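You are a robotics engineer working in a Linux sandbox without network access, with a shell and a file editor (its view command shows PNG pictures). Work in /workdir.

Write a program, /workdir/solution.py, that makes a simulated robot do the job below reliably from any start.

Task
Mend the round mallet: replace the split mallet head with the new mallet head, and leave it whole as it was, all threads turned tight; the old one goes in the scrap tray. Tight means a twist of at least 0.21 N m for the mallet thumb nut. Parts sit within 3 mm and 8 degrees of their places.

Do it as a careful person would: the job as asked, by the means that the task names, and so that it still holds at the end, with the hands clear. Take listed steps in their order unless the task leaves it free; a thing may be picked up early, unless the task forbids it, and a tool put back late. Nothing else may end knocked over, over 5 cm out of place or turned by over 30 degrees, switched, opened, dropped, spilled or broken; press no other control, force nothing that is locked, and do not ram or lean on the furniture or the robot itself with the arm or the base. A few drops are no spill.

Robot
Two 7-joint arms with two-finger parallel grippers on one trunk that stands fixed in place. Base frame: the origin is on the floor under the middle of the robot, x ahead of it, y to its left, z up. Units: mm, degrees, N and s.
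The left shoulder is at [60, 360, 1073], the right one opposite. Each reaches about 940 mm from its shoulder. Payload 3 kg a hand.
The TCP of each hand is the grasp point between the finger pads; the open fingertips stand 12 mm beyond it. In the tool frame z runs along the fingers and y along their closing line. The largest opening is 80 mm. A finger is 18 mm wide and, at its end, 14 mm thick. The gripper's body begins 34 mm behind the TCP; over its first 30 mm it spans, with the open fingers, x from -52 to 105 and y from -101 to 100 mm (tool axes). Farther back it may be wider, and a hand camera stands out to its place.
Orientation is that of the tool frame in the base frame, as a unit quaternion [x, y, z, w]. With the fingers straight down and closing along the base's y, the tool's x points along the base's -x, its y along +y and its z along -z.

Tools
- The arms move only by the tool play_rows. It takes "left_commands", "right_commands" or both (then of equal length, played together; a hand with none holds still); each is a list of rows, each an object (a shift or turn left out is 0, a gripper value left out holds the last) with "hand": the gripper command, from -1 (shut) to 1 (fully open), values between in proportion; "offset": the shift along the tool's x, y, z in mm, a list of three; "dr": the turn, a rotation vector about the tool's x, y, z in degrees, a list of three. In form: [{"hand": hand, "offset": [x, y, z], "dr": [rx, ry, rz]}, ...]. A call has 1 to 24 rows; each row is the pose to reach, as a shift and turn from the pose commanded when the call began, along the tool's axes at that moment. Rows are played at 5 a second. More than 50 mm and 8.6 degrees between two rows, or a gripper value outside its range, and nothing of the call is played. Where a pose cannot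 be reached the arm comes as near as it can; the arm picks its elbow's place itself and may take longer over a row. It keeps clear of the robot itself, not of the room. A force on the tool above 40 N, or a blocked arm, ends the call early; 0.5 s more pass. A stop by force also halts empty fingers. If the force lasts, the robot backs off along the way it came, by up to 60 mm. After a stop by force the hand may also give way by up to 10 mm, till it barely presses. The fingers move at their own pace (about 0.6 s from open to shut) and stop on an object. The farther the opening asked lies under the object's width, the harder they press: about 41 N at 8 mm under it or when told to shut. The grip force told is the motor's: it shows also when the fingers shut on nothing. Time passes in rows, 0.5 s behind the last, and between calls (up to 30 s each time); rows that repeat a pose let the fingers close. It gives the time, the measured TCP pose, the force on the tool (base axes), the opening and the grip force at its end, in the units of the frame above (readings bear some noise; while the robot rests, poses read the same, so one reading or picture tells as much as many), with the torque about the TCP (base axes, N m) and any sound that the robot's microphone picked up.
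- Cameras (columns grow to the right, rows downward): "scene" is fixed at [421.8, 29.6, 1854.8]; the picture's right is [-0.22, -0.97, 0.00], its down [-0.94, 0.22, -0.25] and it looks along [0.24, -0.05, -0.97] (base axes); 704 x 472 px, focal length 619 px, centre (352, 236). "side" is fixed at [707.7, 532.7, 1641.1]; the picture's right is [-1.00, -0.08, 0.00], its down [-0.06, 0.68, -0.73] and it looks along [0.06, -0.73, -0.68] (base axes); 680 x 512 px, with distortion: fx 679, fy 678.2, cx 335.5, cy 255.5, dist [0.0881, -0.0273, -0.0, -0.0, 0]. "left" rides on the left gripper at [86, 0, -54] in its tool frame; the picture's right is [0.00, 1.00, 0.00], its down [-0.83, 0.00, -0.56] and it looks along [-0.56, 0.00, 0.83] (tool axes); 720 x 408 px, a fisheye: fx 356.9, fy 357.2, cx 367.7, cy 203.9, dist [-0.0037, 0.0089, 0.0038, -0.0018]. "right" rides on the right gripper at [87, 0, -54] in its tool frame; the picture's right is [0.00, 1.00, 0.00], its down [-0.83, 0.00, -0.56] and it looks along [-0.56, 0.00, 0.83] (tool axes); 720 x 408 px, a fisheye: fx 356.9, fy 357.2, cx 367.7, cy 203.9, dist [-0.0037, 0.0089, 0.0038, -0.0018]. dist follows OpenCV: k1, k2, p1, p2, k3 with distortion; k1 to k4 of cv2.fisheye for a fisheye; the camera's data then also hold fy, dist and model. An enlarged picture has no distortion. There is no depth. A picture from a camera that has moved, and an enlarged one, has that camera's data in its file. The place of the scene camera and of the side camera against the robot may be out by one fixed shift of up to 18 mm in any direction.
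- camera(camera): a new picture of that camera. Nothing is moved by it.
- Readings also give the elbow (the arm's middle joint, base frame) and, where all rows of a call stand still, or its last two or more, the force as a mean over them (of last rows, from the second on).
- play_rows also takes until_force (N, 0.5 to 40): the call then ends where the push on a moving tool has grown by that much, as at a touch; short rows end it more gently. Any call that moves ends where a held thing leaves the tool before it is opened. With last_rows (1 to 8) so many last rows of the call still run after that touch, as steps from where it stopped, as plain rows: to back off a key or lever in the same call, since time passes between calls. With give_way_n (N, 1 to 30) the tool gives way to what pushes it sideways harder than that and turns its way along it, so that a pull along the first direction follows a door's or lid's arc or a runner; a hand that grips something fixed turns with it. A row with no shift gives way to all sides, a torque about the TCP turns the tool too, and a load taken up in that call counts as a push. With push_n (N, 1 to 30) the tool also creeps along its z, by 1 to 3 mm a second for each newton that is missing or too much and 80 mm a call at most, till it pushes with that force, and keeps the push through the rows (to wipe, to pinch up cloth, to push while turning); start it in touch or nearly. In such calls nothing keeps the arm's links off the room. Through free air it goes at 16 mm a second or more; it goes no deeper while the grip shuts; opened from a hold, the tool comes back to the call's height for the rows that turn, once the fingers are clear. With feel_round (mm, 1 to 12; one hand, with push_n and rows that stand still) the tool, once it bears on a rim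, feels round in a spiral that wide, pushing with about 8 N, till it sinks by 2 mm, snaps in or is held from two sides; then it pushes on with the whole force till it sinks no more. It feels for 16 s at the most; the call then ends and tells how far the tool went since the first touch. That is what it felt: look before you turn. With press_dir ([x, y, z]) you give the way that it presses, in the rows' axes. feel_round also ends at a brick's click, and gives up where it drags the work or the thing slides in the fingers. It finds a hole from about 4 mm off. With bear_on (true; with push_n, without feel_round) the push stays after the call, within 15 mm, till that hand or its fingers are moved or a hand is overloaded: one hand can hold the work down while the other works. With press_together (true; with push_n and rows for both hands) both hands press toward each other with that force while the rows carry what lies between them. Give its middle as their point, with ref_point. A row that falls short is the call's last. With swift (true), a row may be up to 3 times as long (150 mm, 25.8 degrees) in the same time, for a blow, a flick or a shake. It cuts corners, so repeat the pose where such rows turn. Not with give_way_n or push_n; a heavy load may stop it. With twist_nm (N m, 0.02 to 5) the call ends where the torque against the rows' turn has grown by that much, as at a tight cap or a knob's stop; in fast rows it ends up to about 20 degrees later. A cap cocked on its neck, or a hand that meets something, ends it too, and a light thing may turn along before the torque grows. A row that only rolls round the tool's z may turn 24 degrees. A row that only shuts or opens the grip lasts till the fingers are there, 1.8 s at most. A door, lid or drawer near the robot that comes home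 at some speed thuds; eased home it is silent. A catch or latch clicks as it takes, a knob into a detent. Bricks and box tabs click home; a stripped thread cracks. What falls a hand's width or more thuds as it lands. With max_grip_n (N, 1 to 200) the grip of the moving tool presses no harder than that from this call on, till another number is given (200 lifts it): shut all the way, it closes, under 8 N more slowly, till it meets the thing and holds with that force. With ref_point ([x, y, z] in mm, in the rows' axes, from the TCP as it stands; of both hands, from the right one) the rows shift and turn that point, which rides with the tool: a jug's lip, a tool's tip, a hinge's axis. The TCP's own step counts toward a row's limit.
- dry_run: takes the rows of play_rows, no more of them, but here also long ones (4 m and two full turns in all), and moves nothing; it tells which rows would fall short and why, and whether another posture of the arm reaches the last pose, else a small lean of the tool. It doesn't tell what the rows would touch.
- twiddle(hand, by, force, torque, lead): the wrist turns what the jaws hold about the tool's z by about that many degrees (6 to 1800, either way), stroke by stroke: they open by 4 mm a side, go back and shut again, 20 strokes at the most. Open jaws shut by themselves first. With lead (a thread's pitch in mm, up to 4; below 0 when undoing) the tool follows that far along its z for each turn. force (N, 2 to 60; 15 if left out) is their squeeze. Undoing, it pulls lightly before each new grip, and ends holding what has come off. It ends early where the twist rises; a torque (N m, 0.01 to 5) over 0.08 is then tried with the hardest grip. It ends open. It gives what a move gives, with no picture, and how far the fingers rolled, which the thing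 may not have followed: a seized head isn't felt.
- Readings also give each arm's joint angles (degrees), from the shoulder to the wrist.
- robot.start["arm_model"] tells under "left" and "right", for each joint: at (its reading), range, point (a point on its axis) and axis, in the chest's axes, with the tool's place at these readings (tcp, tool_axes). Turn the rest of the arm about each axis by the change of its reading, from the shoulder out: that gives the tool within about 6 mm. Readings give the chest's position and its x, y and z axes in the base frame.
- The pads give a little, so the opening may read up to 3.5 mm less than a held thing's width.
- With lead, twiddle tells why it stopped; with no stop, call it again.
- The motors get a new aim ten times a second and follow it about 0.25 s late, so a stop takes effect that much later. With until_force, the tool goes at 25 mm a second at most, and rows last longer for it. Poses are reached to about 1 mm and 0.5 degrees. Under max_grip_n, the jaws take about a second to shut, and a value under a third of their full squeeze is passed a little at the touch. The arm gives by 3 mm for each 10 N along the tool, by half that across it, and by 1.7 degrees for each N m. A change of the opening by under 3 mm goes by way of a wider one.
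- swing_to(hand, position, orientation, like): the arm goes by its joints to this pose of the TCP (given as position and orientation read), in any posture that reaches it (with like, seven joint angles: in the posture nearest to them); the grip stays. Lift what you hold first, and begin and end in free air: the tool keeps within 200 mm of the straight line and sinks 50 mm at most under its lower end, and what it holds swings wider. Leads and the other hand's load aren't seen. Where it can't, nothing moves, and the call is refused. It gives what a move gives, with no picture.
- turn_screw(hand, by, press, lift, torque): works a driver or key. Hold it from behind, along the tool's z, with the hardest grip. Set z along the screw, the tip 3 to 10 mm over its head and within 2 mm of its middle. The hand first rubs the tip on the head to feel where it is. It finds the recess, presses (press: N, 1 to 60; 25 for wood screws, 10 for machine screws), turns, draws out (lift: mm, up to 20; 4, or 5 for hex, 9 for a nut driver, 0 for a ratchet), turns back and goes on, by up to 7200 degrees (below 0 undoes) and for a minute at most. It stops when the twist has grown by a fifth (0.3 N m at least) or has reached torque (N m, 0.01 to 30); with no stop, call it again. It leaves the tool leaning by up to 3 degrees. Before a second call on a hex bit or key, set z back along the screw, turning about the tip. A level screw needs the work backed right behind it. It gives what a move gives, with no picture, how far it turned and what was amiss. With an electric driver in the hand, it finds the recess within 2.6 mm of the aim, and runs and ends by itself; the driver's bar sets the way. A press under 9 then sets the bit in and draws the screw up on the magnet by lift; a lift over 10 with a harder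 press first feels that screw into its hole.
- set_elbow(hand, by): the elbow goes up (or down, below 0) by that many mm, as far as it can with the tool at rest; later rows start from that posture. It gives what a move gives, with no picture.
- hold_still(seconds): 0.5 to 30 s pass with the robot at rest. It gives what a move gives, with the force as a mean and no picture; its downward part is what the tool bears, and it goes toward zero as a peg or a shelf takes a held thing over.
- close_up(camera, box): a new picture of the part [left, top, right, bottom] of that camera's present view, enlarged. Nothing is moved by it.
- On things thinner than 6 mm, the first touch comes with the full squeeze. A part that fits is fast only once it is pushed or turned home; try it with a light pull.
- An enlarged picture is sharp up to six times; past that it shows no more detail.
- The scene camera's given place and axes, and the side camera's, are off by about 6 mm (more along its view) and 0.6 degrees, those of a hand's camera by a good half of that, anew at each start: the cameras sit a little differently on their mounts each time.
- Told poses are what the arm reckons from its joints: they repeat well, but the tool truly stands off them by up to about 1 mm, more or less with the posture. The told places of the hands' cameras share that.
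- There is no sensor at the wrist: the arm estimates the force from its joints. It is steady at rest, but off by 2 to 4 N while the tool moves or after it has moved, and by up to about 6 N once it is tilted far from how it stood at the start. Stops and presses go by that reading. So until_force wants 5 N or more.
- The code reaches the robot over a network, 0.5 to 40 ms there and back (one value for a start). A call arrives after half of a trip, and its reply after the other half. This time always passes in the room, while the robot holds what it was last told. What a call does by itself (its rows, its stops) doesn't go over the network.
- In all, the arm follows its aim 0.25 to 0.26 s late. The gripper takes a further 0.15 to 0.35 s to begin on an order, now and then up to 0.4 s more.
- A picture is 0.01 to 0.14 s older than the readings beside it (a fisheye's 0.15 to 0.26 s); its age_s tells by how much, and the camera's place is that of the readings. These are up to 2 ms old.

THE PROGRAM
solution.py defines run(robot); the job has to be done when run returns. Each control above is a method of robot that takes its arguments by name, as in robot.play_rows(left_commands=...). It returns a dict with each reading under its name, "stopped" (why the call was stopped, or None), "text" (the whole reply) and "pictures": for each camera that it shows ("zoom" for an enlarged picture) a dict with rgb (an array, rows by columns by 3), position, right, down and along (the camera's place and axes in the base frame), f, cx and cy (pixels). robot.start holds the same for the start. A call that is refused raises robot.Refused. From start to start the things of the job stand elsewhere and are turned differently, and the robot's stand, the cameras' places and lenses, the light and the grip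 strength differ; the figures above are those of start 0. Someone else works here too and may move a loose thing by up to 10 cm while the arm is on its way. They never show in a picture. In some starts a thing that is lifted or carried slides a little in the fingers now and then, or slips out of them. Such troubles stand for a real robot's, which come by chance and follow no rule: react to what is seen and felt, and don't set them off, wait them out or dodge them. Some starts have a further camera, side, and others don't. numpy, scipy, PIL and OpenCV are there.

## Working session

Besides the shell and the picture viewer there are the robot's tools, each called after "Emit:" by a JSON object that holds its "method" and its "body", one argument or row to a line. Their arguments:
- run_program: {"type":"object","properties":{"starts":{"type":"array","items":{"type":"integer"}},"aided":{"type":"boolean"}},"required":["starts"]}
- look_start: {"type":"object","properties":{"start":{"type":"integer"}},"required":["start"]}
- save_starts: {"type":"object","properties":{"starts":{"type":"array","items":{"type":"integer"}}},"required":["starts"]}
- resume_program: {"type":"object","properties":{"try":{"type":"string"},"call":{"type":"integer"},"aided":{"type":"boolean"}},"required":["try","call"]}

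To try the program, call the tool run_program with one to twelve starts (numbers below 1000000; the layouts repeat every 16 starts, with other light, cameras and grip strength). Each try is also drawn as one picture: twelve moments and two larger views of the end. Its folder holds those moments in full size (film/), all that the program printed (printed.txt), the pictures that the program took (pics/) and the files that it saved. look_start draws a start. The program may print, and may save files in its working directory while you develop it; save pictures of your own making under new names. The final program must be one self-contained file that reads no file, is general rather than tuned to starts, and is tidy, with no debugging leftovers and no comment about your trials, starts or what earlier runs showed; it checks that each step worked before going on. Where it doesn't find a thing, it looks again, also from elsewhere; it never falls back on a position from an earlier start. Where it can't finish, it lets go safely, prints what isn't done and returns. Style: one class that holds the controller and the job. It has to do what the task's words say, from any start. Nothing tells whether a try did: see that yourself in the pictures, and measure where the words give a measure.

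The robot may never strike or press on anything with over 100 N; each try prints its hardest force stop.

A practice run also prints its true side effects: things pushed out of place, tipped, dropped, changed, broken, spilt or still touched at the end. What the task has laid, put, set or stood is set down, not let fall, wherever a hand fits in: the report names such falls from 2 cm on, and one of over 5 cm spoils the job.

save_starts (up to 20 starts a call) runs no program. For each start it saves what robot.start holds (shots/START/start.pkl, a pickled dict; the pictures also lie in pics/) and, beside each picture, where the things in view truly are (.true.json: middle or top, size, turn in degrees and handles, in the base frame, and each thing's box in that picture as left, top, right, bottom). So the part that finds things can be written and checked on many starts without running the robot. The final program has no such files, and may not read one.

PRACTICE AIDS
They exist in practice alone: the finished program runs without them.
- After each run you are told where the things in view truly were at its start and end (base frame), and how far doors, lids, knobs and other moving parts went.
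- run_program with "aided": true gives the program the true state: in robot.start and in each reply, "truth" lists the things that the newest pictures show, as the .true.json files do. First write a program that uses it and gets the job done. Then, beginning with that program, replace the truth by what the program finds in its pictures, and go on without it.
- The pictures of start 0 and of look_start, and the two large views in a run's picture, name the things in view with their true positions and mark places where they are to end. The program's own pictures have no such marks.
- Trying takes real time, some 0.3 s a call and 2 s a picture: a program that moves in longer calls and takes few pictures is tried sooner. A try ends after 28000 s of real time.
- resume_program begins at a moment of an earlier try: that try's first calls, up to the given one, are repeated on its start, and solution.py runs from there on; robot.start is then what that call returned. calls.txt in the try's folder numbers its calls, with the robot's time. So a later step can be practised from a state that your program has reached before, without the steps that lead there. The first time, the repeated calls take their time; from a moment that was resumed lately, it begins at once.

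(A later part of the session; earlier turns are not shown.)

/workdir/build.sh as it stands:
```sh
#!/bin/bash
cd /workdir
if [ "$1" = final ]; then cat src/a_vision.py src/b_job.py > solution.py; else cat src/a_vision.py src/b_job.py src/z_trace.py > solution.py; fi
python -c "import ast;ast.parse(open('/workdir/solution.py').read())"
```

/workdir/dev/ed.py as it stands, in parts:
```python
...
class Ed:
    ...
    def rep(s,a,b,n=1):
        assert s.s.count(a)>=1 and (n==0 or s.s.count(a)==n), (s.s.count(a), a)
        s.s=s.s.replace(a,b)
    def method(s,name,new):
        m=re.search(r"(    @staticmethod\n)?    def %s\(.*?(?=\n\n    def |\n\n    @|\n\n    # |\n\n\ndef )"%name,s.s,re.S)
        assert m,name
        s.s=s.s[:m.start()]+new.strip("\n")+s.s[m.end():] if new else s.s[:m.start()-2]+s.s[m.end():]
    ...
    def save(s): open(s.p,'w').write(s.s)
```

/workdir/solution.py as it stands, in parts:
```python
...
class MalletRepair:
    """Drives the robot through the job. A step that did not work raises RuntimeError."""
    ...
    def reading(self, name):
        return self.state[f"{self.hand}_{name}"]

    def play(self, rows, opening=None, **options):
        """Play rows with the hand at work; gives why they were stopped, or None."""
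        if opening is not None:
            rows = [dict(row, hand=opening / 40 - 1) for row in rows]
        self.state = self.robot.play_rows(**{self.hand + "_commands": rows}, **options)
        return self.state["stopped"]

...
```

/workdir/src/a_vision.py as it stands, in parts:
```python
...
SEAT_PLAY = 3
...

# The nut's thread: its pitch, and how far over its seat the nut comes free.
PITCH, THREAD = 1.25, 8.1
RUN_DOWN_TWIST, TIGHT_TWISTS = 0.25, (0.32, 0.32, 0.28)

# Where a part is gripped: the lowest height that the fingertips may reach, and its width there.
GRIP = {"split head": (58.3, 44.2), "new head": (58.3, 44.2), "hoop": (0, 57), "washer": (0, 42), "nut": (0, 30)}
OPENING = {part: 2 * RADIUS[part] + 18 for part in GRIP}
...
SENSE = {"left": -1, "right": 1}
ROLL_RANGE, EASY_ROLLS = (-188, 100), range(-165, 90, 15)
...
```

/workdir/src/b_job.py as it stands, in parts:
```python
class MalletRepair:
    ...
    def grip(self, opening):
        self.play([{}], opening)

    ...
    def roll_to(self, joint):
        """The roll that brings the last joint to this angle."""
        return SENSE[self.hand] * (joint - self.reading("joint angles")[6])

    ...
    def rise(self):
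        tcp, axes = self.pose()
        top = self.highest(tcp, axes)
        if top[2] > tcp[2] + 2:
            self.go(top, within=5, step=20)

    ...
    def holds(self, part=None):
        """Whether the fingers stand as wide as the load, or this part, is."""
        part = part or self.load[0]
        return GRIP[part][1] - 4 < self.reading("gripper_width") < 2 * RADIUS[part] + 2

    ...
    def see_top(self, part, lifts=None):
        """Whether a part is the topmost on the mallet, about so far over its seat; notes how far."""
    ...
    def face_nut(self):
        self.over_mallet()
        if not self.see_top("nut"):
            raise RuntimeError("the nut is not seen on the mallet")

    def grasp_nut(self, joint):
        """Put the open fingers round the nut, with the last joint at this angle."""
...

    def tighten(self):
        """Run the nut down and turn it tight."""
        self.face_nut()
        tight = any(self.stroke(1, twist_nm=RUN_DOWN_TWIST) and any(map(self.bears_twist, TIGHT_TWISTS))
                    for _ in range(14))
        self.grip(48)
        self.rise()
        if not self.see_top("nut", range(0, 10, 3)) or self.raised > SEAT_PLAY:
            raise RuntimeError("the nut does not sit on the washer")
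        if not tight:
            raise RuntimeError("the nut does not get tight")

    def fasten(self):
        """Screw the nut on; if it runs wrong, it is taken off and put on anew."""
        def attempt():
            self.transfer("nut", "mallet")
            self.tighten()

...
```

```bash
cd /workdir; n=$(grep -n "does not sit on the washer" runs/020_start109/trace.txt | head -1 | cut -d: -f1); sed -n "$((n-62)),$((n+75))p" runs/020_start109/trace.txt | cut -c1-250
```

```text
 394.3     fit#52 1 [ 614.5  -80.5 1037.2] d [ 0.4  0.5 -1. ] e0.72
 394.3     fit#52 4 [614.2 -80.9 966.2] d [0.1 0.2 0. ] e0.53
 394.3    < see_top True
 394.3       raised -1.25 collar [614.2 -80.9 966.2]
 394.3  STATE 209
 394.3  > transfer nut mallet
 394.3   > pick nut mallet
 394.3    > plan nut [ 650.6 -210.2  850.1] [0. 0. 1.] mallet
 394.3    < plan (right,yaw89/lean0.0)
 403.2    > look_round
 403.2     pic#53 call 212 right wide 
 403.2    < look_round False cpu1.1
 407.3    > look_at right nut [ 650.6 -210.2  850.1]
 407.3     pic#54 call 214 right zoom [(newhea,[615,-80],966),(brahoo,[615,-81],1024),(crowas,[614,-80],1038),(malnut,[650,-210],850),(splhea,[832,-204],854),(malhan,[615,-80],858)]
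 407.3     fit#54 1 [ 650.5 -209.3  849. ] d [-0.1  0.9 -1.1] e0.62
 407.3    < look_at (0.62,([ 650.5 -210.2  850.2],[0. 0. 1.]))
 408.4    > feel_to [ 650.5 -210.2  864.1] yaw89/lean0.1
 410.7      play r 9 {'until_force': 7} [ 650.1 -210.   863.5] F [ 0.1  1.5 -0.3] Tz 0.22 w 47.9 g 0.1 q [  9  27   6 114  -4  39 -72] 
 411.9     play r 1  [ 650.1 -210.   863.6] F [ 0.1  1.5 -0.2] Tz 0.23 w 28.7 g 44.7 q [  9  27   6 114  -4  39 -72] 
 411.9   > slide_on
 411.9    > carry mallet
 416.9    < carry [ 614.2  -80.9 1050.2]
 417.9    pic#55 call 221 right zoom [(newhea,[615,-80],966),(brahoo,[615,-81],1024),(crowas,[614,-80],1038),(malnut,[614,-80],1089),(splhea,[832,-204],854),(malhan,[615,-80],858)]
 417.9    fit#55 1 [ 614.6  -79.7 1088.9] d [-0.1  0.7 -0.3] tilt [-0.4  0.7] e0.71
 417.9    fit#55 4 [615.3 -81.1 966.1] d [ 1.  -0.3  0. ] e0.52
 417.9    fit#55 1 [615.6 -80.4 966.1] d [0.3 0.7 0. ] e0.57
 420.0    > feel_to [ 615.3  -81.2 1067.9] yaw87/lean0.8
 422.3      play r 8 {'until_force': 7} [ 615.1  -80.7 1071.3] F [-1.1 -0.9  0.7] Tz 0.28 w 28.7 g 45.1 q [ 15  13  13 102  -2  65 -58] 
 422.3    < feel_to 3.46
 423.4     play r 1  [ 615.1  -80.7 1071.2] F [-1.2 -1.3  0.6] Tz 0.27 w 47.7 g 0.0 q [ 15  13  13 102  -2  65 -58] 
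 424.6    > see_top nut
 424.6     pic#56 call 227 right zoom [(newhea,[615,-80],966),(brahoo,[614,-81],1024),(crowas,[614,-79],1038),(malnut,[615,-80],1057),(splhea,[832,-204],854),(malhan,[615,-80],858)]
 424.6     fit#56 1 [ 615.4  -79.3 1057. ] d [ 0.2  1.9 -1.2] e0.66
 424.6     fit#56 4 [615.1 -80.8 966.1] d [-0.1  0.4  0. ] e0.45
 424.6    < see_top True
 424.6       raised 8.74 collar [615.1 -80.8 966.1]
 424.6  > tighten
 427.2   > see_top nut
 427.2    pic#57 call 229 right zoom [(newhea,[615,-80],966),(brahoo,[614,-81],1024),(crowas,[614,-79],1038),(malnut,[615,-80],1057),(splhea,[832,-204],854),(malhan,[615,-80],858)]
 427.2    fit#57 1 [ 616.9  -79.6 1056.5] d [ 1.8  1.2 -2.3] e0.70
 427.2    fit#57 4 [615.7 -81.  966.1] d [ 0.6 -0.2  0. ] e0.44
 427.2   < see_top True
 427.2      raised 8.60 collar [615.7 -81.  966.1]
 431.1   > feel_to [ 615.7  -81.  1072.6] yaw-144/lean0.0
 433.1     play r 7 {'until_force': 7} [ 616.   -81.1 1072.6] F [-0.3  0.9 -0.3] Tz 0.3 w 39.8 g 0.1 q [   5   14   24  102   -6   66 -186] 
 436.9    play r 14 {'twist_nm': 0.25} [ 615.9  -81.3 1071.9] F [-2.9 -0.2  0.5] Tz 0.21 w 28.8 g 45.2 q [ 26  13   0 102   0  66  96] 
 445.9    play r 14 {'twist_nm': 0.25} [ 615.2  -81.3 1070.6] F [0.  1.1 0.7] Tz 0.22 w 28.7 g 45.3 q [ 25  13   2 102   0  65  96] 
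 453.6    play r 14 {'twist_nm': 0.25} [ 615.3  -80.8 1069.8] F [-1.1  0.4 -0.4] Tz 0.2 w 28.8 g 44.7 q [ 13  13  15 102  -3  65 -88] ['stopped in row 8 (right hand): the torque grew by the amount asked; the commanded pose is now the measured one']
 453.6   > bears_twist 0.32
 457.2     play r 1  [ 616.1  -80.8 1070.5] F [-1.6 -0.4 -1. ] Tz -0.03 w 29.0 g 45.0 q [ 16  13  11 102  -3  66 -44] 
 464.3     play r 23 {'twist_nm': 0.32} [ 614.8  -80.3 1070.5] F [-2.8 -0.4  1.7] Tz 0.32 w 29.0 g 44.7 q [ 19  13   9 102  -2  66 -14] ['stopped in row 22 (right hand): the torque grew by the amount asked; the commanded pose is now the measured one'
 464.3   < bears_twist True
 465.4    play r 1  [ 614.8  -80.3 1070.5] F [-2.5  0.   1.5] Tz 0.28 w 48.0 g 0.0 q [ 19  13   9 102  -2  66 -14] 
 466.8   > see_top nut range(0, 10, 3)
 466.8    pic#58 call 246 right zoom [(newhea,[615,-81],966),(brahoo,[615,-81],1024),(crowas,[615,-81],1038),(malnut,[615,-80],1055),(splhea,[832,-204],854),(malhan,[615,-80],858)]
 466.8    fit#58 1 [ 615.9  -79.6 1053.8] d [0.2 1.3 3.7] e0.69
 466.8    fit#58 1 [ 615.8  -79.6 1053.8] d [0.1 1.3 0.7] e0.69
 466.8    fit#58 1 [ 615.8  -79.7 1053.9] d [ 0.1  1.3 -2.2] e0.69
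 466.8    fit#58 1 [ 615.8  -79.7 1053.9] d [ 0.1  1.3 -5.2] e0.69
 466.8    fit#58 4 [615.5 -81.7 966.1] d [-0.2 -0.8  0. ] e0.49
 466.8   < see_top True
 466.8      raised 5.82 collar [615.5 -81.7 966.1]
 466.8   !! tighten RuntimeError('the nut does not sit on the washer')
 466.8  > recover nut
 468.3    play r 1  [ 614.8  -80.3 1111.1] F [-0.3 -0.4  0.5] Tz 0.18 w 48.0 g 0.1 q [ 19  12   9  98  -2  71 -14] 
 469.6   > see_top nut range(0, 19, 5)
 469.6    pic#59 call 249 right zoom [(newhea,[615,-81],966),(brahoo,[615,-81],1024),(crowas,[615,-81],1038),(malnut,[615,-80],1055),(splhea,[832,-204],854),(malhan,[615,-80],858)]
 469.6    fit#59 1 [ 616.1  -80.1 1053.9] d [0.6 1.6 3.8] e0.70
 469.6    fit#59 1 [ 616.1  -80.1 1054. ] d [ 0.5  1.6 -1.1] e0.70
 469.6    fit#59 1 [ 616.   -80.1 1054.1] d [ 0.5  1.6 -6. ] e0.70
 469.6    fit#59 1 [ 614.4  -81.3 1065.7] d [-1.1  0.4  0.6] e0.17
 469.6    fit#59 4 [615.6 -81.9 966.1] d [ 0.1 -0.2  0. ] e0.51
 469.6   < see_top True
 469.6      raised 5.50 collar [615.6 -81.9 966.1]
 469.6  STATE 249
 469.6  > transfer nut mallet
 469.6   > unscrew
 471.4    > see_top nut
 471.4     pic#60 call 251 right zoom [(newhea,[615,-81],966),(brahoo,[615,-81],1024),(crowas,[615,-81],1038),(malnut,[615,-80],1055),(splhea,[832,-204],854),(malhan,[615,-80],858)]
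 471.4     fit#60 1 [ 616.2  -79.9 1054. ] d [ 0.5  2.1 -1.6] e0.71
 471.4     fit#60 4 [615.7 -81.7 966.1] d [0.1 0.2 0. ] e0.51
 471.4    < see_top True
 471.4       raised 5.52 collar [615.7 -81.7 966.1]
 474.9    > feel_to [ 615.7  -81.7 1069.5] yaw-73/lean0.0
 476.9      play r 7 {'until_force': 7} [ 615.7  -82.2 1069.1] F [-1.4  0.  -0.4] Tz 0.09 w 40.0 g 0.1 q [ 26  13   1 102   0  65 100] 
 496.5    > lift_off nut
 498.1     pic#61 call 263 right zoom [(newhea,[617,-81],966,1),(brahoo,[617,-81],1024,1),(crowas,[618,-81],1038,1),(malnut,[618,-81],1064,1),(splhea,[832,-204],854),(malhan,[616,-80],858,1)]
 498.1     fit#61 4 [617.9 -81.6 965. ] d [ 2.1  0.1 -1.1] e0.50
 498.1     fit#61 4 [617.7 -82.  972.4] d [ 2.  -0.3  0.3] e0.27
 498.1    < lift_off True
 498.1   > slide_on
 498.1    > carry mallet
 501.4    < carry [ 615.7  -81.7 1050.1]
 502.3    pic#62 call 267 right zoom [(newhea,[615,-80],966),(brahoo,[615,-81],1024),(crowas,[615,-80],1038),(malnut,[619,-83],1088,1),(splhea,[832,-204],854),(malhan,[615,-80],858)]
 502.3    fit#62 1 [ 618.5  -83.3 1088.2] d [ 2.7 -0.6 -0.9] tilt [0.4 0. ] e0.63
 502.3    fit#62 4 [615.6 -80.8 966.1] d [-0.1  0.9  0. ] e0.60
 502.3    fit#62 1 [615.5 -80.2 966.1] d [-0.1  0.6  0. ] e0.59
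 504.7    > feel_to [ 613.3  -80.  1069.3] yaw-168/lean0.4
 506.9      play r 8 {'until_force': 7} [ 613.4  -80.2 1072.1] F [-1.7 -0.4  3.3] Tz 0.14 w 28.7 g 45.0 q [   5   13   24  103   -6   65 -161] 
 508.4     play r 1  [ 613.4  -80.3 1072.1] F [-1.2 -0.4 -0.2] Tz 0.22 w 47.7 g 0.0 q [   5   13   24  103   -6   65 -161] 
 509.6    > see_top nut
 509.6     pic#63 call 273 right zoom [(newhea,[615,-81],966),(brahoo,[615,-82],1024),(crowas,[615,-81],1038),(malnut,[615,-80],1057),(splhea,[832,-204],854),(malhan,[615,-80],858)]
 509.6     fit#63 1 [ 614.4  -80.8 1056.6] d [-1.2 -0.  -1.6] e0.64
 509.6     fit#63 4 [615.4 -81.5 966.1] d [-0.2 -0.7  0. ] e0.50
 509.6    < see_top True
 509.6       raised 7.56 collar [615.4 -81.5 966.1]
 509.6  > tighten
 516.9   > see_top nut
 516.9    pic#64 call 277 right zoom [(newhea,[615,-81],966),(brahoo,[615,-82],1024),(crowas,[615,-81],1038),(malnut,[615,-80],1057),(splhea,[832,-204],854),(malhan,[615,-80],858)]
 516.9    fit#64 1 [ 615.8  -80.2 1056.5] d [ 0.4  1.2 -1.2] e0.71
 516.9    fit#64 4 [615.3 -82.  966.1] d [-0.1 -0.5  0. ] e0.49
 516.9   < see_top True
 516.9      raised 8.01 collar [615.3 -82.  966.1]
 520.8   > feel_to [ 615.3  -82.  1072. ] yaw-143/lean0.0
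 522.8     play r 7 {'until_force': 7} [ 615.3  -82.3 1072. ] F [-1.   1.2 -1.3] Tz 0.12 w 39.8 g 0.0 q [   2   14   26  102   -7   66 -185] 
 527.3    play r 14 {'twist_nm': 0.25} [ 614.9  -81.9 1071.1] F [ 0.2  1.3 -1.2] Tz 0.37 w 28.7 g 45.1 q [ 25  13   2 102  -1  66  96] 
 535.8    play r 14 {'twist_nm': 0.25} [ 615.5  -81.7 1069.6] F [-1.  -0.1  0.7] Tz 0.34 w 28.7 g 45.0 q [ 24  13   3 102   0  65  96] 
 544.6    play r 14 {'twist_nm': 0.25} [ 615.4  -82.1 1069.8] F [-3.6  2.4  0.3] Tz 0.11 w 28.8 g 45.0 q [ 23  13   4 102  -1  65  96] 
 553.2    play r 14 {'twist_nm': 0.25} [ 615.7  -81.9 1067.4] F [-1.   2.   0.6] Tz 0.04 w 28.8 g 45.0 q [ 26  13   1 102   0  65  96] 
 562.4    play r 14 {'twist_nm': 0.25} [ 615.2  -81.2 1067.4] F [-2.1  1.7  0.2] Tz 0.32 w 28.8 g 44.9 q [ 24  13   3 103   0  64  96] 
 571.0    play r 14 {'twist_nm': 0.25} [ 615.5  -82.3 1065.6] F [-2.1  2.7  0.7] Tz 0.09 w 28.8 g 45.0 q [ 24  13   3 102  -1  65  96] 
 577.5    play r 14 {'twist_nm': 0.25} [ 614.8  -81.7 1065.8] F [-1.5  0.5 -0.5] Tz 0.48 w 29.1 g 44.7 q [   7   14   22  102   -5   65 -144] ['stopped in row 5 (right hand): the torque grew by the amount asked; the commanded pose is now the measured
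 577.5   > bears_twist 0.32
 581.5     play r 1  [ 615.1  -81.6 1066.1] F [-3.3 -0.1 -0.3] Tz 0.16 w 28.8 g 44.5 q [ 15  13  13 102  -3  65 -45] 
 586.6     play r 23 {'twist_nm': 0.32} [ 614.5  -81.1 1066.2] F [-2.7  1.3  0.5] Tz -0.04 w 28.8 g 45.0 q [ 17  13  10 102  -2  65 -13] 
 586.6   < bears_twist False
 586.6   > bears_twist 0.32
 590.2     play r 1  [ 615.4  -81.9 1065.5] F [-0.6  1.  -1.7] Tz 0.0 w 28.8 g 45.4 q [ 15  13  13 102  -3  65 -43] 
 597.4     play r 23 {'twist_nm': 0.32} [ 615.1  -81.5 1065.3] F [-1.6  0.5 -0.1] Tz 0.12 w 28.8 g 45.0 q [ 17  13  10 102  -2  65 -11] 
 597.4   < bears_twist False
 597.4   > bears_twist 0.28
 601.0     play r 1  [ 615.4  -82.2 1066.7] F [-1.6 -1.2  0.2] Tz 0.05 w 28.8 g 45.3 q [ 14  13  13 103  -3  65 -43] 
 606.9     play r 23 {'twist_nm': 0.28} [ 614.9  -81.8 1066.7] F [-2.   0.6 -0.5] Tz 0.16 w 28.8 g 45.8 q [ 17  13  10 102  -3  65 -11] 
 606.9   < bears_twist False
 614.2    play r 14 {'twist_nm': 0.25} [ 614.9  -82.1 1065. ] F [0.6 1.4 1.6] Tz 0.28 w 28.8 g 45.0 q [ 25  13   2 103   0  65  96] 
 620.5    play r 14 {'twist_nm': 0.25} [ 615.1  -81.7 1064.8] F [-0.8 -1.2  0.8] Tz 0.03 w 28.8 g 45.0 q [   4   14   25  103   -6   65 -149] ['stopped in row 5 (right hand): the torque grew by the amount asked; the commanded pose is now the measured
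 620.5   > bears_twist 0.32
 624.4     play r 1  [ 615.2  -81.7 1065. ] F [0.  0.4 0.5] Tz 0.09 w 28.8 g 45.0 q [ 13  13  15 102  -4  65 -45] 
```

```bash
cd /workdir; cat > dev/tw.py <<'EOF'
import re,sys,glob
for d in sorted(sum((glob.glob(a) for a in sys.argv[1:]),[])):
    L=open(d+'/trace.txt').read().split('\n'); out=[]; on=False
    for i,l in enumerate(L):
        if '> tighten' in l: on=True; out.append('|')
        if not on: continue
        m=re.search(r"play (\w) (\d+) (\{.*?\})? .*?Tz (\S+) w (\S+) g (\S+) q \[(.*?)\]",l)
        if m:
            row=re.search(r'stopped in row (\d+)',l); q=int(m[7].split()[-1])
            if m[3] and '0.25' in m[3]: out.append('S%s'%(':%d(%s)'%(q,m[4]) if row else ''))
            elif m[3] and 'twist' in m[3]: out.append('B%s>%s%s'%(last,m[4],'@'+row[1]+'!' if row else ''))
            last=m[4]; g=m[6] if float(m[6])>5 else g if 'g' in dir() else ''; h=m[1]
        if 'raised' in l: out.append('r'+l.split()[2])
    print(d[5:],h,g,' '.join(out))
EOF
python dev/tw.py 'runs/020_*' 'runs/019_*' 'runs/014_*' 'runs/011_*' 2>/dev/null
```

```text
(no output)
```

```bash
cd /workdir; python dev/tw.py 'runs/020_*' 'runs/019_*' 'runs/014_*' 2>&1 | tail -30
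```

```text
014_start0 r 40.7 | r7.31 S S S S S S S S:14(0.01) B-0.05>0.07@5! r-0.38
014_start1 r 37.0 | r7.77 S S S S S S S S:22(-0.01) B0.0>0.07@7! r0.31
014_start24 r 37.0 
014_start9 r 37.5 | r7.67 S S S S S S S S:-2(0.04) B0.0>0.1@7! r-0.11
019_start10 r 37.5 
019_start12 r 42.5 | r7.06 S S S S S S S S:27(-0.12) B-0.09>-0.05@6! r-0.99
019_start15 r 36.0 | r7.70 S S S S S S S S:29(-0.02) B0.06>0.26@8! r-0.20
019_start2 r 40.0 | r8.04 S S S S S S S S:30(-0.05) B-0.14>0.02@12! r1.45
020_start100 r 38.3 | r7.05 S S S S S S S S:2(-0.13) B-0.09>0.01@6! r-0.21
020_start101 r 42.4 | r8.51 S S S S S S S S:45(-0.04) B-0.03>0.0@6! r0.10
020_start102 r 38.3 | r7.14 S S:-6(0.09) B0.17>0.12 B0.12>-0.04 B0.11>0.02 S S S S S S:-4(0.1) B0.16>0.31 B0.06>0.18@4! r-0.94
020_start103 r 32.4 | r6.51 S S:-53(0.08) B0.02>0.22 B0.02>0.15 B-0.01>0.02 S S S S S S:51(-0.1) B0.02>0.08@6! r-0.68
020_start104 r 35.1 | r8.54 S S S S S S S S:48(-0.15) B-0.09>-0.05@6! r-0.17
020_start105 r 45.0 | r8.08 S S S S S S S S:47(0.03) B0.12>0.08@12! r-0.38
020_start106 l 35.1 | r7.17 S S S S S S S S:-137(-0.16) B-0.13>-0.04@8! r0.39
020_start107 l 34.7 | r7.36 S S S S S S S S:-120(-0.27) B0.0>-0.11@16! r-0.13
020_start108 r 41.6 | r7.72 S S S S S S S S:41(-0.11) B0.04>-0.06@6! r0.15
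020_start109 r 44.6 | r8.60 S S S:-88(0.2) B-0.03>0.32@22! r5.82 r5.50 r5.52 r7.56 | r8.01 S S S S S S S:-144(0.48) B0.16>-0.04 B0.0>0.12 B0.05>0.16 S S:-149(0.03) B0.09>0.24@7! r1.23
020_start110 l 37.0 | r7.71 S S S S S S S S:-128(-0.11) B-0.05>-0.01@6! r-0.19
020_start111 r 40.9 | r7.23 S S S S S S S S:42(-0.06) B0.0>0.14@6! r-0.43
```

```bash
cd /workdir; tail -14 runs/020_start109/calls.txt | cut -c1-170; grep -n "twist_nm" runs/020_start109/calls.txt | cut -c1-120 | tail -8; cat dev/x5.py | head -60
```

```text
314 614.2 s play_rows
315 617.7 s play_rows
316 618.6 s play_rows
317 620.5 s play_rows
318 622.5 s play_rows
319 623.4 s play_rows
320 624.4 s play_rows
321 627.1 s play_rows
322 628.2 s play_rows
323 629.6 s play_rows
324 629.6 s close_up
325 634.1 s play_rows
326 634.2 s camera
327 634.3 s camera
def run(robot):
    b = B(robot); h='right'; Z=lambda z:np.array([0,0,z])
    T={t['name']:t for t in robot.start['truth']}
    M=np.array(T['mallet thumb nut']['centre'])*[1,1,0]
    v={644:0,745:1,663:2,556:3,579:4,786:5,681:6,686:7}[int(T['new mallet head']['centre'][0])]
    out=[]
    def rd(tag, n=0):
        if n: b.take(robot.hold_still(seconds=n))
        t=robot.close_up(camera=h,box=[220,130,515,408]).get('truth') if tag[0]=='*' else None
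        y=[ (x['name'][7:10],x['yaw'],x['centre'][2]) for x in t or [] if x['name'] in('mallet thumb nut','mallet handle')]
        l=b.last; extra=[x for x in l['text'].split('\n') if not x.startswith(('left','right_','chest','time_s','right joints'))]
        print(tag,l['time_s'],'yaw',round(b.yaw(h),1),'Tz',l[h+'_torque'][2],'Fz',l[h+'_force'][2],'g',l[h+'_finger_force'],y or '',[e[:110] for e in extra] or '')
    b.go(h, M+Z(1110), down(0), grip=80); b.snap('stack',h); b.snap('full',h,None)
    b.go(h, M+Z(1064), down(0), grip=42); b.grip(h,0); rd('*shut')
    b.roll(h,-100); rd('*undone')
    if v in (0,1):
        b.roll(h,85); rd('*near',1)
        for k in range(14 if v==0 else 30):
            b.roll(h,3 if v==0 else 5); rd('*s' if k%3==2 else 's',1 if v==0 else 0)
    elif v in (2,3,4):
        g={2:8,3:13,4:20}[v]
        b.grip(h,40); b.grip(h,0,max_grip_n=g); rd('*grip')
        b.roll(h,170); rd('*fast'); rd('w',2); rd('w',2)
        b.grip(h,40); b.roll(h,-60); b.grip(h,0,max_grip_n=200); rd('*regrip',1)
        r=b.take(robot.play_rows(right_commands=[dict(dr=[0,0,1.5*k]) for k in range(1,25)],twist_nm=0.3)); rd('*twist'); rd('w',2)
    elif v==5:
        b.take(robot.twiddle(hand=h,by=360,lead=1.25,torque=0.3,force=15)); rd('*tw')
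        b.grip(h,0); rd('*regrip',1)
        for k in range(6): b.roll(h,-3); rd('u',1)
    elif v==6:
        b.roll(h,170,twist_nm=0.15); rd('*fast'); rd('w',2)
        b.roll(h,-60); rd('*undone')
        r=b.take(robot.play_rows(right_commands=[dict(dr=[0,0,4*k]) for k in range(1,25)],twist_nm=0.15)); rd('*twist'); rd('w',2)
    else:
        b.roll(h,80); rd('*near',1)
        for tw in (.1,.1,.1,.1):
            r=b.take(robot.play_rows(right_commands=[dict(dr=[0,0,1.5*k]) for k in range(1,25)],twist_nm=tw)); rd('*twist'); rd('w',2)
    b.grip(h,60); b.move(h,M+Z(1110))
```

```bash
cd /workdir; cat > dev/x6.py <<'EOF'
import numpy as np
from scipy.spatial.transform import Rotation
MODE = 0
def run(robot):
    h = 'right'
    def rd(tag, r, look=True):
        extra = [x[:90] for x in r['text'].split('\n') if not x.startswith(('left', 'right', 'chest', 'time_s', 'stops so', 'hardest'))]
        t0 = r[h + '_torque'][2]
        r = robot.hold_still(seconds=1)
        R = Rotation.from_quat(r[h + '_orientation']).as_matrix()
        t = robot.close_up(camera=h, box=[220, 130, 515, 408]).get('truth') if look else None
        y = [(x['name'][7:10], x['yaw']) for x in t or [] if x['name'] in ('mallet thumb nut', 'mallet handle')]
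        print(tag, 'yaw %.1f' % np.degrees(np.arctan2(-R[1, 0], -R[0, 0])), 'Tz', t0, r[h + '_torque'][2], 'w', r[h + '_gripper_width'], y, extra or '')
        return t
    def roll(a, hand=None, **k):
        n = int(np.ceil(abs(a) / 20)) or 1
        return robot.play_rows(right_commands=[dict(dr=[0, 0, a * i / n], **({} if hand is None else {'hand': hand})) for i in range(1, n + 1)], **k)
    t = rd('start', roll(0))
    print([x for x in t if 'nut' in x['name']])
    if MODE == 0:
        for k in range(12): rd('f', roll(4), k % 2)
        rd('fast', roll(60))
        roll(0, 0.0); roll(-40); roll(0, -1); rd('regrip', roll(0))
        for k in range(14): rd('u', roll(-4), k % 2)
    else:
        roll(0, 0.0); roll(0, -1); rd('regrip', roll(0))
        for k in range(16): rd('u', roll(-2.5))
    roll(0, 0.2)
EOF
cp dev/x6.py solution.py
```

```text
(no output)
```

Emit:
{"method": "resume_program", "body": {
  "try": "020_start109",
  "call": 321,
  "aided": true
}}

```text
start 109: the program ran to its end; ended at 699 s after 78 calls; force stops 0; side effects: none; picture: runs/021_start109/film.png
truly, at the start (base frame, mm): new mallet head middle [761.0, -72.0, 886.0], turned 163.0 degrees; brass hoop middle [615.0, -80.0, 1031.0], turned -90.0 degrees; crown washer middle [615.0, -80.0, 1044.0], turned -90.0 degrees; mallet thumb nut middle [615.0, -80.0, 1057.0], turned -90.0 degrees; split mallet head middle [615.0, -80.0, 1002.0], turned -90.0 degrees; mallet scrap top [830.0, -203.0, 854.0], turned -90.0 degrees; mallet handle middle [615.0, -80.0, 961.0], turned -90.0 degrees
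truly, at the end (base frame, mm): new mallet head middle [615.0, -80.0, 1002.0], turned -160.0 degrees; brass hoop middle [615.0, -81.0, 1031.0], turned -86.0 degrees; crown washer middle [615.0, -80.0, 1044.0], turned -87.0 degrees; mallet thumb nut middle [615.0, -80.0, 1057.0], turned -163.0 degrees; split mallet head middle [832.0, -204.0, 890.0], turned -120.0 degrees; mallet scrap top [830.0, -203.0, 854.0], turned -90.0 degrees; mallet handle middle [615.0, -80.0, 961.0], turned -89.0 degrees; scrap tray middle [830.0, -203.0, 865.0], turned -90.0 degrees; leaflet middle [1018.0, -57.0, 965.0], turned -90.0 degrees
start yaw 67.8 Tz 0.25 0.25 w 28.8 [('thu', -142.0), ('han', -91.0)] 
[{'name': 'mallet thumb nut', 'centre': [616.0, -80.0, 1057.0], 'size': [30.0, 30.0, 14.0], 'yaw': -142.0, 'tilt': 0, 'foot_top_z': [1050.0, 1064.0]}]
f yaw 64.1 Tz 0.27 0.23 w 28.8 [] 
f yaw 59.9 Tz 0.35 0.26 w 28.8 [('thu', -150.0), ('han', -92.0)] 
f yaw 55.9 Tz 0.44 0.34 w 28.8 [] 
f yaw 52.0 Tz 0.35 0.27 w 28.8 [('thu', -158.0), ('han', -92.0)] 
f yaw 48.2 Tz 0.42 0.36 w 28.8 [] 
f yaw 44.0 Tz 0.35 0.23 w 28.8 [('thu', -165.0), ('han', -92.0)] 
f yaw 40.0 Tz 0.35 0.26 w 28.8 [] 
f yaw 36.1 Tz 0.51 0.3 w 28.8 [('thu', -174.0), ('han', -92.0)] 
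f yaw 32.2 Tz 0.39 0.3 w 28.8 [] 
f yaw 28.2 Tz 0.42 0.39 w 28.8 [('thu', 179.0), ('han', -92.0)] 
f yaw 24.1 Tz 0.57 0.37 w 28.8 [] 
f yaw 20.1 Tz 0.55 0.35 w 28.8 [('thu', 171.0), ('han', -92.0)] 
fast yaw -39.9 Tz 0.52 0.35 w 28.8 [('thu', 154.0), ('han', -92.0)] 
regrip yaw -0.0 Tz 0.1 0.11 w 29.1 [('thu', 154.0), ('han', -91.0)] 
u yaw 3.6 Tz -0.07 0.04 w 29.1 [] 
u yaw 7.6 Tz -0.17 -0.12 w 28.8 [('thu', 158.0), ('han', -89.0)] 
u yaw 11.7 Tz -0.18 -0.06 w 28.8 [] 
u yaw 15.2 Tz -0.18 -0.06 w 28.7 [('thu', 159.0), ('han', -88.0)] 
u yaw 19.3 Tz -0.17 -0.01 w 28.7 [] 
u yaw 23.3 Tz -0.21 -0.02 w 28.7 [('thu', 165.0), ('han', -88.0)] 
u yaw 27.5 Tz -0.25 -0.11 w 28.7 [] 
u yaw 31.3 Tz -0.09 0.04 w 28.7 [('thu', 173.0), ('han', -88.0)] 
u yaw 35.2 Tz -0.03 0.08 w 28.7 [] 
u yaw 39.6 Tz -0.06 0.08 w 28.7 [('thu', -178.0), ('han', -88.0)] 
u yaw 43.6 Tz -0.07 0.02 w 28.7 [] 
u yaw 47.5 Tz -0.03 0.04 w 28.7 [('thu', -171.0), ('han', -88.0)] 
u yaw 51.4 Tz -0.19 -0.13 w 28.7 [] 
u yaw 55.5 Tz -0.27 -0.14 w 28.7 [('thu', -163.0), ('han', -89.0)]
```

```bash
cd /workdir; cat > dev/x7.py <<'EOF'
import numpy as np
from scipy.spatial.transform import Rotation
def run(robot):
    h = 'right'; S = {}
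    def look():
        t = robot.close_up(camera=h, box=[220, 130, 515, 408]).get('truth')
        y = {x['name'][7:10]: x['yaw'] for x in t or [] if x['name'] in ('mallet thumb nut', 'mallet handle')}
        return y
    def roll(a, hand=None, step=20, **k):
        n = int(np.ceil(abs(a) / step)) or 1
        r = S['r'] = robot.play_rows(right_commands=[dict(dr=[0, 0, a * i / n], **({} if hand is None else {'hand': hand})) for i in range(1, n + 1)], **k)
        if 'heard' in r['text']: print('HEARD', [x for x in r['text'].split('\n') if 'heard' in x])
        return r
    def to(j, **k): return roll(j - S['r']['right_joint angles'][6], **k)
    roll(0); print('start', look())
    roll(-130); print('undone', look())
    for g in (5, 8, 12, 16, 20, 25, 30, 35, 200):
        roll(0, 0.0); to(-150); roll(0, -1, max_grip_n=g); roll(0)
        r = to(30, step=12); print('grip', g, r[h + '_finger_force'], look(), r[h + '_torque'][2])
    for g in (None, 10, 20, 30, None, 200):
        roll(0, 0.0); to(-150)
        if g: roll(0, -1, max_grip_n=g); roll(0)
        T = [roll(10, step=5)[h + '_torque'][2] for k in range(20)]
        print('slip', g, S['r'][h + '_finger_force'], 'mean %.3f sd %.3f' % (np.mean(T[2:]), np.std(T[2:])), T, look())
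    roll(0, 0.2)
EOF
cp dev/x7.py solution.py
```

```text
(no output)
```

Emit:
{"method": "resume_program", "body": {
  "try": "020_start109",
  "call": 321,
  "aided": true
}}

```text
start 109: the program ran to its end; ended at 862 s after 205 calls; force stops 0; side effects: none; picture: runs/022_start109/film.png
truly, at the start (base frame, mm): new mallet head middle [761.0, -72.0, 886.0], turned 163.0 degrees; brass hoop middle [615.0, -80.0, 1031.0], turned -90.0 degrees; crown washer middle [615.0, -80.0, 1044.0], turned -90.0 degrees; mallet thumb nut middle [615.0, -80.0, 1057.0], turned -90.0 degrees; split mallet head middle [615.0, -80.0, 1002.0], turned -90.0 degrees; mallet scrap top [830.0, -203.0, 854.0], turned -90.0 degrees; mallet handle middle [615.0, -80.0, 961.0], turned -90.0 degrees
truly, at the end (base frame, mm): new mallet head middle [615.0, -80.0, 1002.0], turned -169.0 degrees; brass hoop middle [615.0, -81.0, 1031.0], turned -97.0 degrees; crown washer middle [615.0, -80.0, 1044.0], turned -99.0 degrees; mallet thumb nut middle [615.0, -80.0, 1057.0], turned 144.0 degrees; split mallet head middle [832.0, -204.0, 890.0], turned -120.0 degrees; mallet scrap top [830.0, -203.0, 854.0], turned -90.0 degrees; mallet handle middle [615.0, -80.0, 961.0], turned -91.0 degrees; scrap tray middle [830.0, -203.0, 865.0], turned -90.0 degrees; leaflet middle [1018.0, -57.0, 965.0], turned -90.0 degrees
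start {'thu': -142.0, 'han': -91.0}
undone {'thu': -13.0, 'han': -89.0}
grip 5 6.2 {'thu': -131.0, 'han': -91.0} 0.08
grip 8 6.8 {'thu': -145.0, 'han': -91.0} 0.12
grip 12 11.8 {'thu': -152.0, 'han': -92.0} 0.05
grip 16 15.6 {'thu': -156.0, 'han': -92.0} -0.02
grip 20 18.2 {'thu': -165.0, 'han': -92.0} 0.37
grip 25 25.7 {'thu': -171.0, 'han': -91.0} 0.13
grip 30 23.2 {'thu': 179.0, 'han': -92.0} 0.37
grip 35 30.8 {'thu': 171.0, 'han': -92.0} 0.32
grip 200 45.0 {'thu': 152.0, 'han': -92.0} 0.51
slip None 0.2 mean 0.184 sd 0.093 [0.22, 0.17, 0.26, 0.19, 0.17, 0.31, 0.04, 0.33, 0.26, 0.16, 0.13, 0.21, 0.17, 0.3, 0.13, -0.01, 0.23, 0.22, 0.18, 0.03] {'thu': 152.0, 'han': -92.0}
slip 10 6.8 mean 0.131 sd 0.090 [0.18, 0.33, 0.17, 0.09, 0.16, 0.15, 0.06, -0.09, 0.08, 0.16, 0.17, 0.17, 0.27, 0.16, 0.17, 0.0, 0.06, 0.2, 0.3, 0.07] {'thu': 152.0, 'han': -92.0}
slip 20 16.7 mean 0.196 sd 0.117 [0.3, 0.41, 0.29, 0.24, 0.1, 0.11, 0.32, 0.13, 0.22, 0.29, 0.34, 0.12, 0.14, 0.07, 0.03, 0.23, -0.04, 0.35, 0.19, 0.39] {'thu': 151.0, 'han': -92.0}
slip 30 24.8 mean 0.258 sd 0.143 [0.22, 0.65, 0.2, 0.17, 0.15, 0.05, 0.31, 0.12, 0.31, 0.43, 0.53, 0.33, 0.4, 0.3, 0.0, 0.23, 0.08, 0.47, 0.26, 0.31] {'thu': 149.0, 'han': -92.0}
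slip None 0.0 mean 0.117 sd 0.090 [-0.02, 0.07, 0.14, 0.06, 0.14, 0.08, 0.08, 0.04, -0.03, 0.05, 0.22, 0.11, 0.1, 0.23, 0.13, 0.35, 0.22, 0.1, -0.02, 0.1] {'thu': 150.0, 'han': -91.0}
slip 200 45.4 mean 0.377 sd 0.106 [0.42, 0.46, 0.43, 0.37, 0.44, 0.14, 0.3, 0.29, 0.49, 0.48, 0.34, 0.45, 0.41, 0.63, 0.26, 0.38, 0.35, 0.37, 0.41, 0.25] {'thu': 144.0, 'han': -92.0}
```

```bash
cd /workdir; cat > dev/x8.py <<'EOF'
import numpy as np
def run(robot):
    h = 'right'; S = {}
    def look():
        t = robot.close_up(camera=h, box=[220, 130, 515, 408]).get('truth')
        return {x['name'][7:10]: x['yaw'] for x in t or [] if x['name'] in ('mallet thumb nut', 'mallet handle')}
    def roll(a, hand=None, step=20, **k):
        n = int(np.ceil(abs(a) / step)) or 1
        r = S['r'] = robot.play_rows(right_commands=[dict(dr=[0, 0, a * i / n], **({} if hand is None else {'hand': hand})) for i in range(1, n + 1)], **k)
        if 'heard' in r['text']: print('HEARD', [x for x in r['text'].split('\n') if 'heard' in x])
        return r
    def to(j, **k): return roll(j - S['r']['right_joint angles'][6], **k)
    roll(0); print('start', look())
    for tq in (0.1, 0.21, 0.21, 0.3, 0.3, 0.4):
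        roll(0, 0.0); to(-30); roll(0, -1, max_grip_n=200); roll(-100)
        a = look()
        r = S['r'] = robot.twiddle(hand=h, by=360, lead=1.25, torque=tq, force=15)
        print('twiddle', tq, a, look(), [x[:200] for x in r['text'].split('\n') if not x.startswith(('left', 'right', 'chest', 'time_s', 'stops so', 'hardest'))], r[h + '_position'])
    roll(0, 0.0); to(-150); roll(0, -1, max_grip_n=200); to(60, step=12); print('full', look())
    for g, th in ((None, 0.15), (200, 0.5), (30, 0.4), (15, 0.3)):
        seq = []
        roll(0, 0.0); to(-170)
        for k in range(22):
            if S['r']['right_joint angles'][6] > 60: roll(0, 0.0); to(-170)
            if g: roll(0, 0.0); roll(0, -1, max_grip_n=g)
            r = roll(20, step=2.5, twist_nm=th); seq.append(round(th, 2) * (1 if r['stopped'] else -1))
            th = max(0.02, th + (0.04 if r['stopped'] else -0.04))
        print('stair', g, r[h + '_finger_force'], 'mean %.3f' % np.abs(seq[6:]).mean(), seq, look())
    roll(0, 0.2)
EOF
cp dev/x8.py solution.py
```

```text
(no output)
```

Emit:
{"method": "resume_program", "body": {
  "try": "020_start109",
  "call": 321,
  "aided": true
}}

```text
start 109: the program ran to its end; ended at 1175 s after 290 calls; force stops 0; side effects: none; picture: runs/023_start109/film.png
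truly, at the start (base frame, mm): new mallet head middle [761.0, -72.0, 886.0], turned 163.0 degrees; brass hoop middle [615.0, -80.0, 1031.0], turned -90.0 degrees; crown washer middle [615.0, -80.0, 1044.0], turned -90.0 degrees; mallet thumb nut middle [615.0, -80.0, 1057.0], turned -90.0 degrees; split mallet head middle [615.0, -80.0, 1002.0], turned -90.0 degrees; mallet scrap top [830.0, -203.0, 854.0], turned -90.0 degrees; mallet handle middle [615.0, -80.0, 961.0], turned -90.0 degrees
truly, at the end (base frame, mm): new mallet head middle [615.0, -80.0, 1002.0], turned -171.0 degrees; brass hoop middle [615.0, -80.0, 1031.0], turned -98.0 degrees; crown washer middle [615.0, -80.0, 1044.0], turned -102.0 degrees; mallet thumb nut middle [615.0, -80.0, 1057.0], turned 137.0 degrees; split mallet head middle [832.0, -204.0, 890.0], turned -120.0 degrees; mallet scrap top [830.0, -203.0, 854.0], turned -90.0 degrees; mallet handle middle [615.0, -80.0, 961.0], turned -91.0 degrees; scrap tray middle [830.0, -203.0, 865.0], turned -90.0 degrees; leaflet middle [1018.0, -57.0, 965.0], turned -90.0 degrees
start {'thu': -142.0, 'han': -91.0}
twiddle 0.1 {'thu': -42.0, 'han': -89.0} {'thu': -138.0, 'han': -88.0} ['fingers rolled: 87.0', 'strokes: 3', 'stopped: the twist at the wrist rose to the torque asked for'] [615.4, -80.5, 1065.0]
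twiddle 0.21 {'thu': -38.0, 'han': -88.0} {'thu': -159.0, 'han': -92.0} ['fingers rolled: 360.0', 'strokes: 3'] [615.4, -79.8, 1064.4]
twiddle 0.21 {'thu': -59.0, 'han': -89.0} {'thu': -160.0, 'han': -91.0} ['fingers rolled: 99.0', 'strokes: 4', 'stopped: the twist at the wrist rose to the torque asked for'] [615.7, -80.3, 1064.2]
twiddle 0.3 {'thu': -60.0, 'han': -88.0} {'thu': -160.0, 'han': -92.0} ['fingers rolled: 360.0', 'strokes: 3'] [614.2, -79.7, 1063.5]
twiddle 0.3 {'thu': -60.0, 'han': -89.0} {'thu': -168.0, 'han': -91.0} ['fingers rolled: 146.0', 'strokes: 3', 'stopped: the twist at the wrist rose to the torque asked for'] [614.2, -79.7, 1064.3]
twiddle 0.4 {'thu': -68.0, 'han': -89.0} {'thu': -161.0, 'han': -92.0} ['fingers rolled: 360.0', 'strokes: 3'] [614.7, -80.3, 1064.0]
full {'thu': 151.0, 'han': -92.0}
stair None 0.2 mean 0.090 [-0.15, 0.11, 0.15, -0.19, -0.15, 0.11, -0.15, -0.11, 0.07, -0.11, 0.07, -0.11, 0.07, -0.11, 0.07, -0.11, -0.07, 0.03, 0.07, -0.11, 0.07, -0.11] {'thu': 151.0, 'han': -92.0}
stair 200 45.3 mean 0.535 [0.5, 0.54, -0.58, 0.54, -0.58, 0.54, -0.58, 0.54, -0.58, -0.54, -0.5, 0.46, 0.5, 0.54, -0.58, -0.54, 0.5, -0.54, 0.5, 0.54, -0.58, 0.54] {'thu': 140.0, 'han': -91.0}
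stair 30 26.3 mean 0.360 [0.4, -0.44, -0.4, 0.36, 0.4, -0.44, -0.4, -0.36, 0.32, -0.36, 0.32, -0.36, 0.32, 0.36, -0.4, 0.36, -0.4, 0.36, -0.4, -0.36, 0.32, -0.36] {'thu': 136.0, 'han': -92.0}
stair 15 13.9 mean 0.285 [0.3, -0.34, -0.3, 0.26, -0.3, 0.26, -0.3, 0.26, -0.3, 0.26, -0.3, 0.26, -0.3, 0.26, -0.3, 0.26, -0.3, 0.26, 0.3, -0.34, -0.3, 0.26] {'thu': 137.0, 'han': -91.0}
```

```bash
cd /workdir; for d in runs/020_*; do echo -n "$d lift_off nut: "; grep -A6 "> lift_off nut" $d/trace.txt | grep "< lift_off" | awk '{printf "%s@%s ", $4, $1}'; grep -m1 "> unscrew" $d/trace.txt | awk '{print $1}'; done
cat > dev/e2.py <<'EOF'
import sys; sys.path.insert(0,'dev')
from ed import Ed
a=Ed('src/a_vision.py')
a.rep('''# The nut's thread: its pitch, and how far over its seat the nut comes free.
PITCH, THREAD = 1.25, 8.1
RUN_DOWN_TWIST, TIGHT_TWISTS = 0.25, (0.32, 0.32, 0.28)
''','''# The nut's thread: its pitch, and how far over its seat the nut comes free.
PITCH, THREAD = 1.25, 8.1

# The twist that a tight nut bears, and by how much the arm's estimate of it may run ahead.
TIGHT, TWIST_NOISE = 0.21, 0.07
''')
a.save()
b=Ed('src/b_job.py')
b.method('stroke','''
    def stroke(self, way, most=360):
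        """Take a new hold and turn the nut as far as the wrist goes: way 1 tightens, -1 undoes."""
        begin, end = ROLL_RANGE[::way * SENSE[self.hand]]
        self.grasp_nut(begin)
        angle = np.clip(self.roll_to(end), -most, most)
        stopped = self.roll(angle, opening=0, press=1.2 if way > 0 else 0)
        if stopped or not self.holds("nut"):
            raise RuntimeError(stopped or "the fingers do not hold the nut")
        self.raised = np.clip(self.raised - angle / 360 * PITCH, 0, THREAD)
''')
b.method('bears_twist','''
    def is_tight(self):
        """Take a new hold and turn the nut slowly; gives whether the twist rises far enough."""
        self.grasp_nut(np.mean(ROLL_RANGE))
        self.grip(0)
        return bool(self.roll(40, step=2, twist_nm=TIGHT + TWIST_NOISE))
''')
b.method('tighten','''
    def tighten(self):
        """Turn the nut down its whole thread, and on till the fingers slip, which limits the twist."""
        self.face_nut()
        self.raised, tight = THREAD, False
        for _ in range(14):
            self.stroke(1, most=self.raised / PITCH * 360 + 120)
            tight = self.raised == 0 and self.is_tight() and self.is_tight()
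            if tight:
                break
        self.grip(48)
        self.rise()
        if not self.see_top("nut", range(0, 10, 3)) or self.raised > SEAT_PLAY:
            raise RuntimeError("the nut does not sit on the washer")
        if not tight:
            raise RuntimeError("the nut does not get tight")
''')
b.save()
t=Ed('src/z_trace.py'); t.rep('bears_twist','is_tight stroke'); t.save()
EOF
python dev/e2.py; ./build.sh; grep -n "def roll" -A8 src/b_job.py | head -20
```

```text
runs/020_start100 lift_off nut: True@124.0 41.6
runs/020_start101 lift_off nut: True@121.3 42.7
runs/020_start102 lift_off nut: True@120.6 40.5
runs/020_start103 lift_off nut: True@123.9 43.0
runs/020_start104 lift_off nut: True@115.8 42.0
runs/020_start105 lift_off nut: True@123.0 42.4
runs/020_start106 lift_off nut: False@119.8 True@129.5 47.8
runs/020_start107 lift_off nut: True@131.4 49.8
runs/020_start108 lift_off nut: True@132.2 50.1
runs/020_start109 lift_off nut: True@121.2 True@498.1 39.2
runs/020_start110 lift_off nut: True@121.5 41.2
runs/020_start111 lift_off nut: True@119.4 40.9
93:    def roll(self, angle, opening=None, press=0.0, step=24.0, **options):
94-        """Set the grip, then roll the tool about its z; gives why it was stopped, or None."""
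95-        count, shift = int(np.ceil(abs(angle) / step)), [0, 0, press]
96-        rows = [{}] + [{"offset": shift}] * bool(press)
97-        rows += [{"offset": shift, "dr": [0, 0, angle * k / count]} for k in range(1, count + 1)]
98-        return self.play(rows, opening, **options)
99-
100:    def roll_to(self, joint):
101-        """The roll that brings the last joint to this angle."""
102-        return SENSE[self.hand] * (joint - self.reading("joint angles")[6])
103-
104-    def safe_height(self):
105-        """The TCP's height at which the hand and its load clear the mallet."""
106-        if self.collar is None:
107-            return self.pose()[0][2]
108-        hang = np.linalg.norm(self.load[1]) if self.load else 0
```

```bash
cd /workdir; cat > src/y_tw.py <<'EOF'

# ---- development: measure how far past its seat the nut stands
def _yaw(self):
    self.robot.close_up(camera=self.hand, box=[220, 130, 515, 408])
    return [x["yaw"] for x in self.robot.truth if "nut" in x["name"]][0]
def _measure(self, tag):
    self.face_nut(); self.grasp_nut(-40); y0 = _yaw(self); self.roll(-130, opening=0); out = [("undone", (y0 - _yaw(self)) % 360 - 360)]
    for g in (8, 21, 200):
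        self.grasp_nut(-40 - 90 * SENSE[self.hand]); self.play([{}], 0, max_grip_n=g); self.play([{}]); self.roll(180 if g == 8 else 120, step=12)
        out.append((g, self.reading("finger_force"), (y0 - _yaw(self) + 180) % 360 - 180))
    print(tag, out); self.grip(48); self.rise()
_ti = MalletRepair.tighten
def _ti2(self):
    _ti(self); _measure(self, "END")
MalletRepair.tighten = _ti2
_un = MalletRepair.unscrew
def _un2(self):
    _measure(self, "BEGIN"); self.face_nut(); self.grasp_nut(-40); self.roll(-60, opening=0); self.grip(48); self.rise(); _un(self)
MalletRepair.unscrew = _un2
EOF
./build.sh; cat src/y_tw.py >> solution.py
```

```text
(no output)
```

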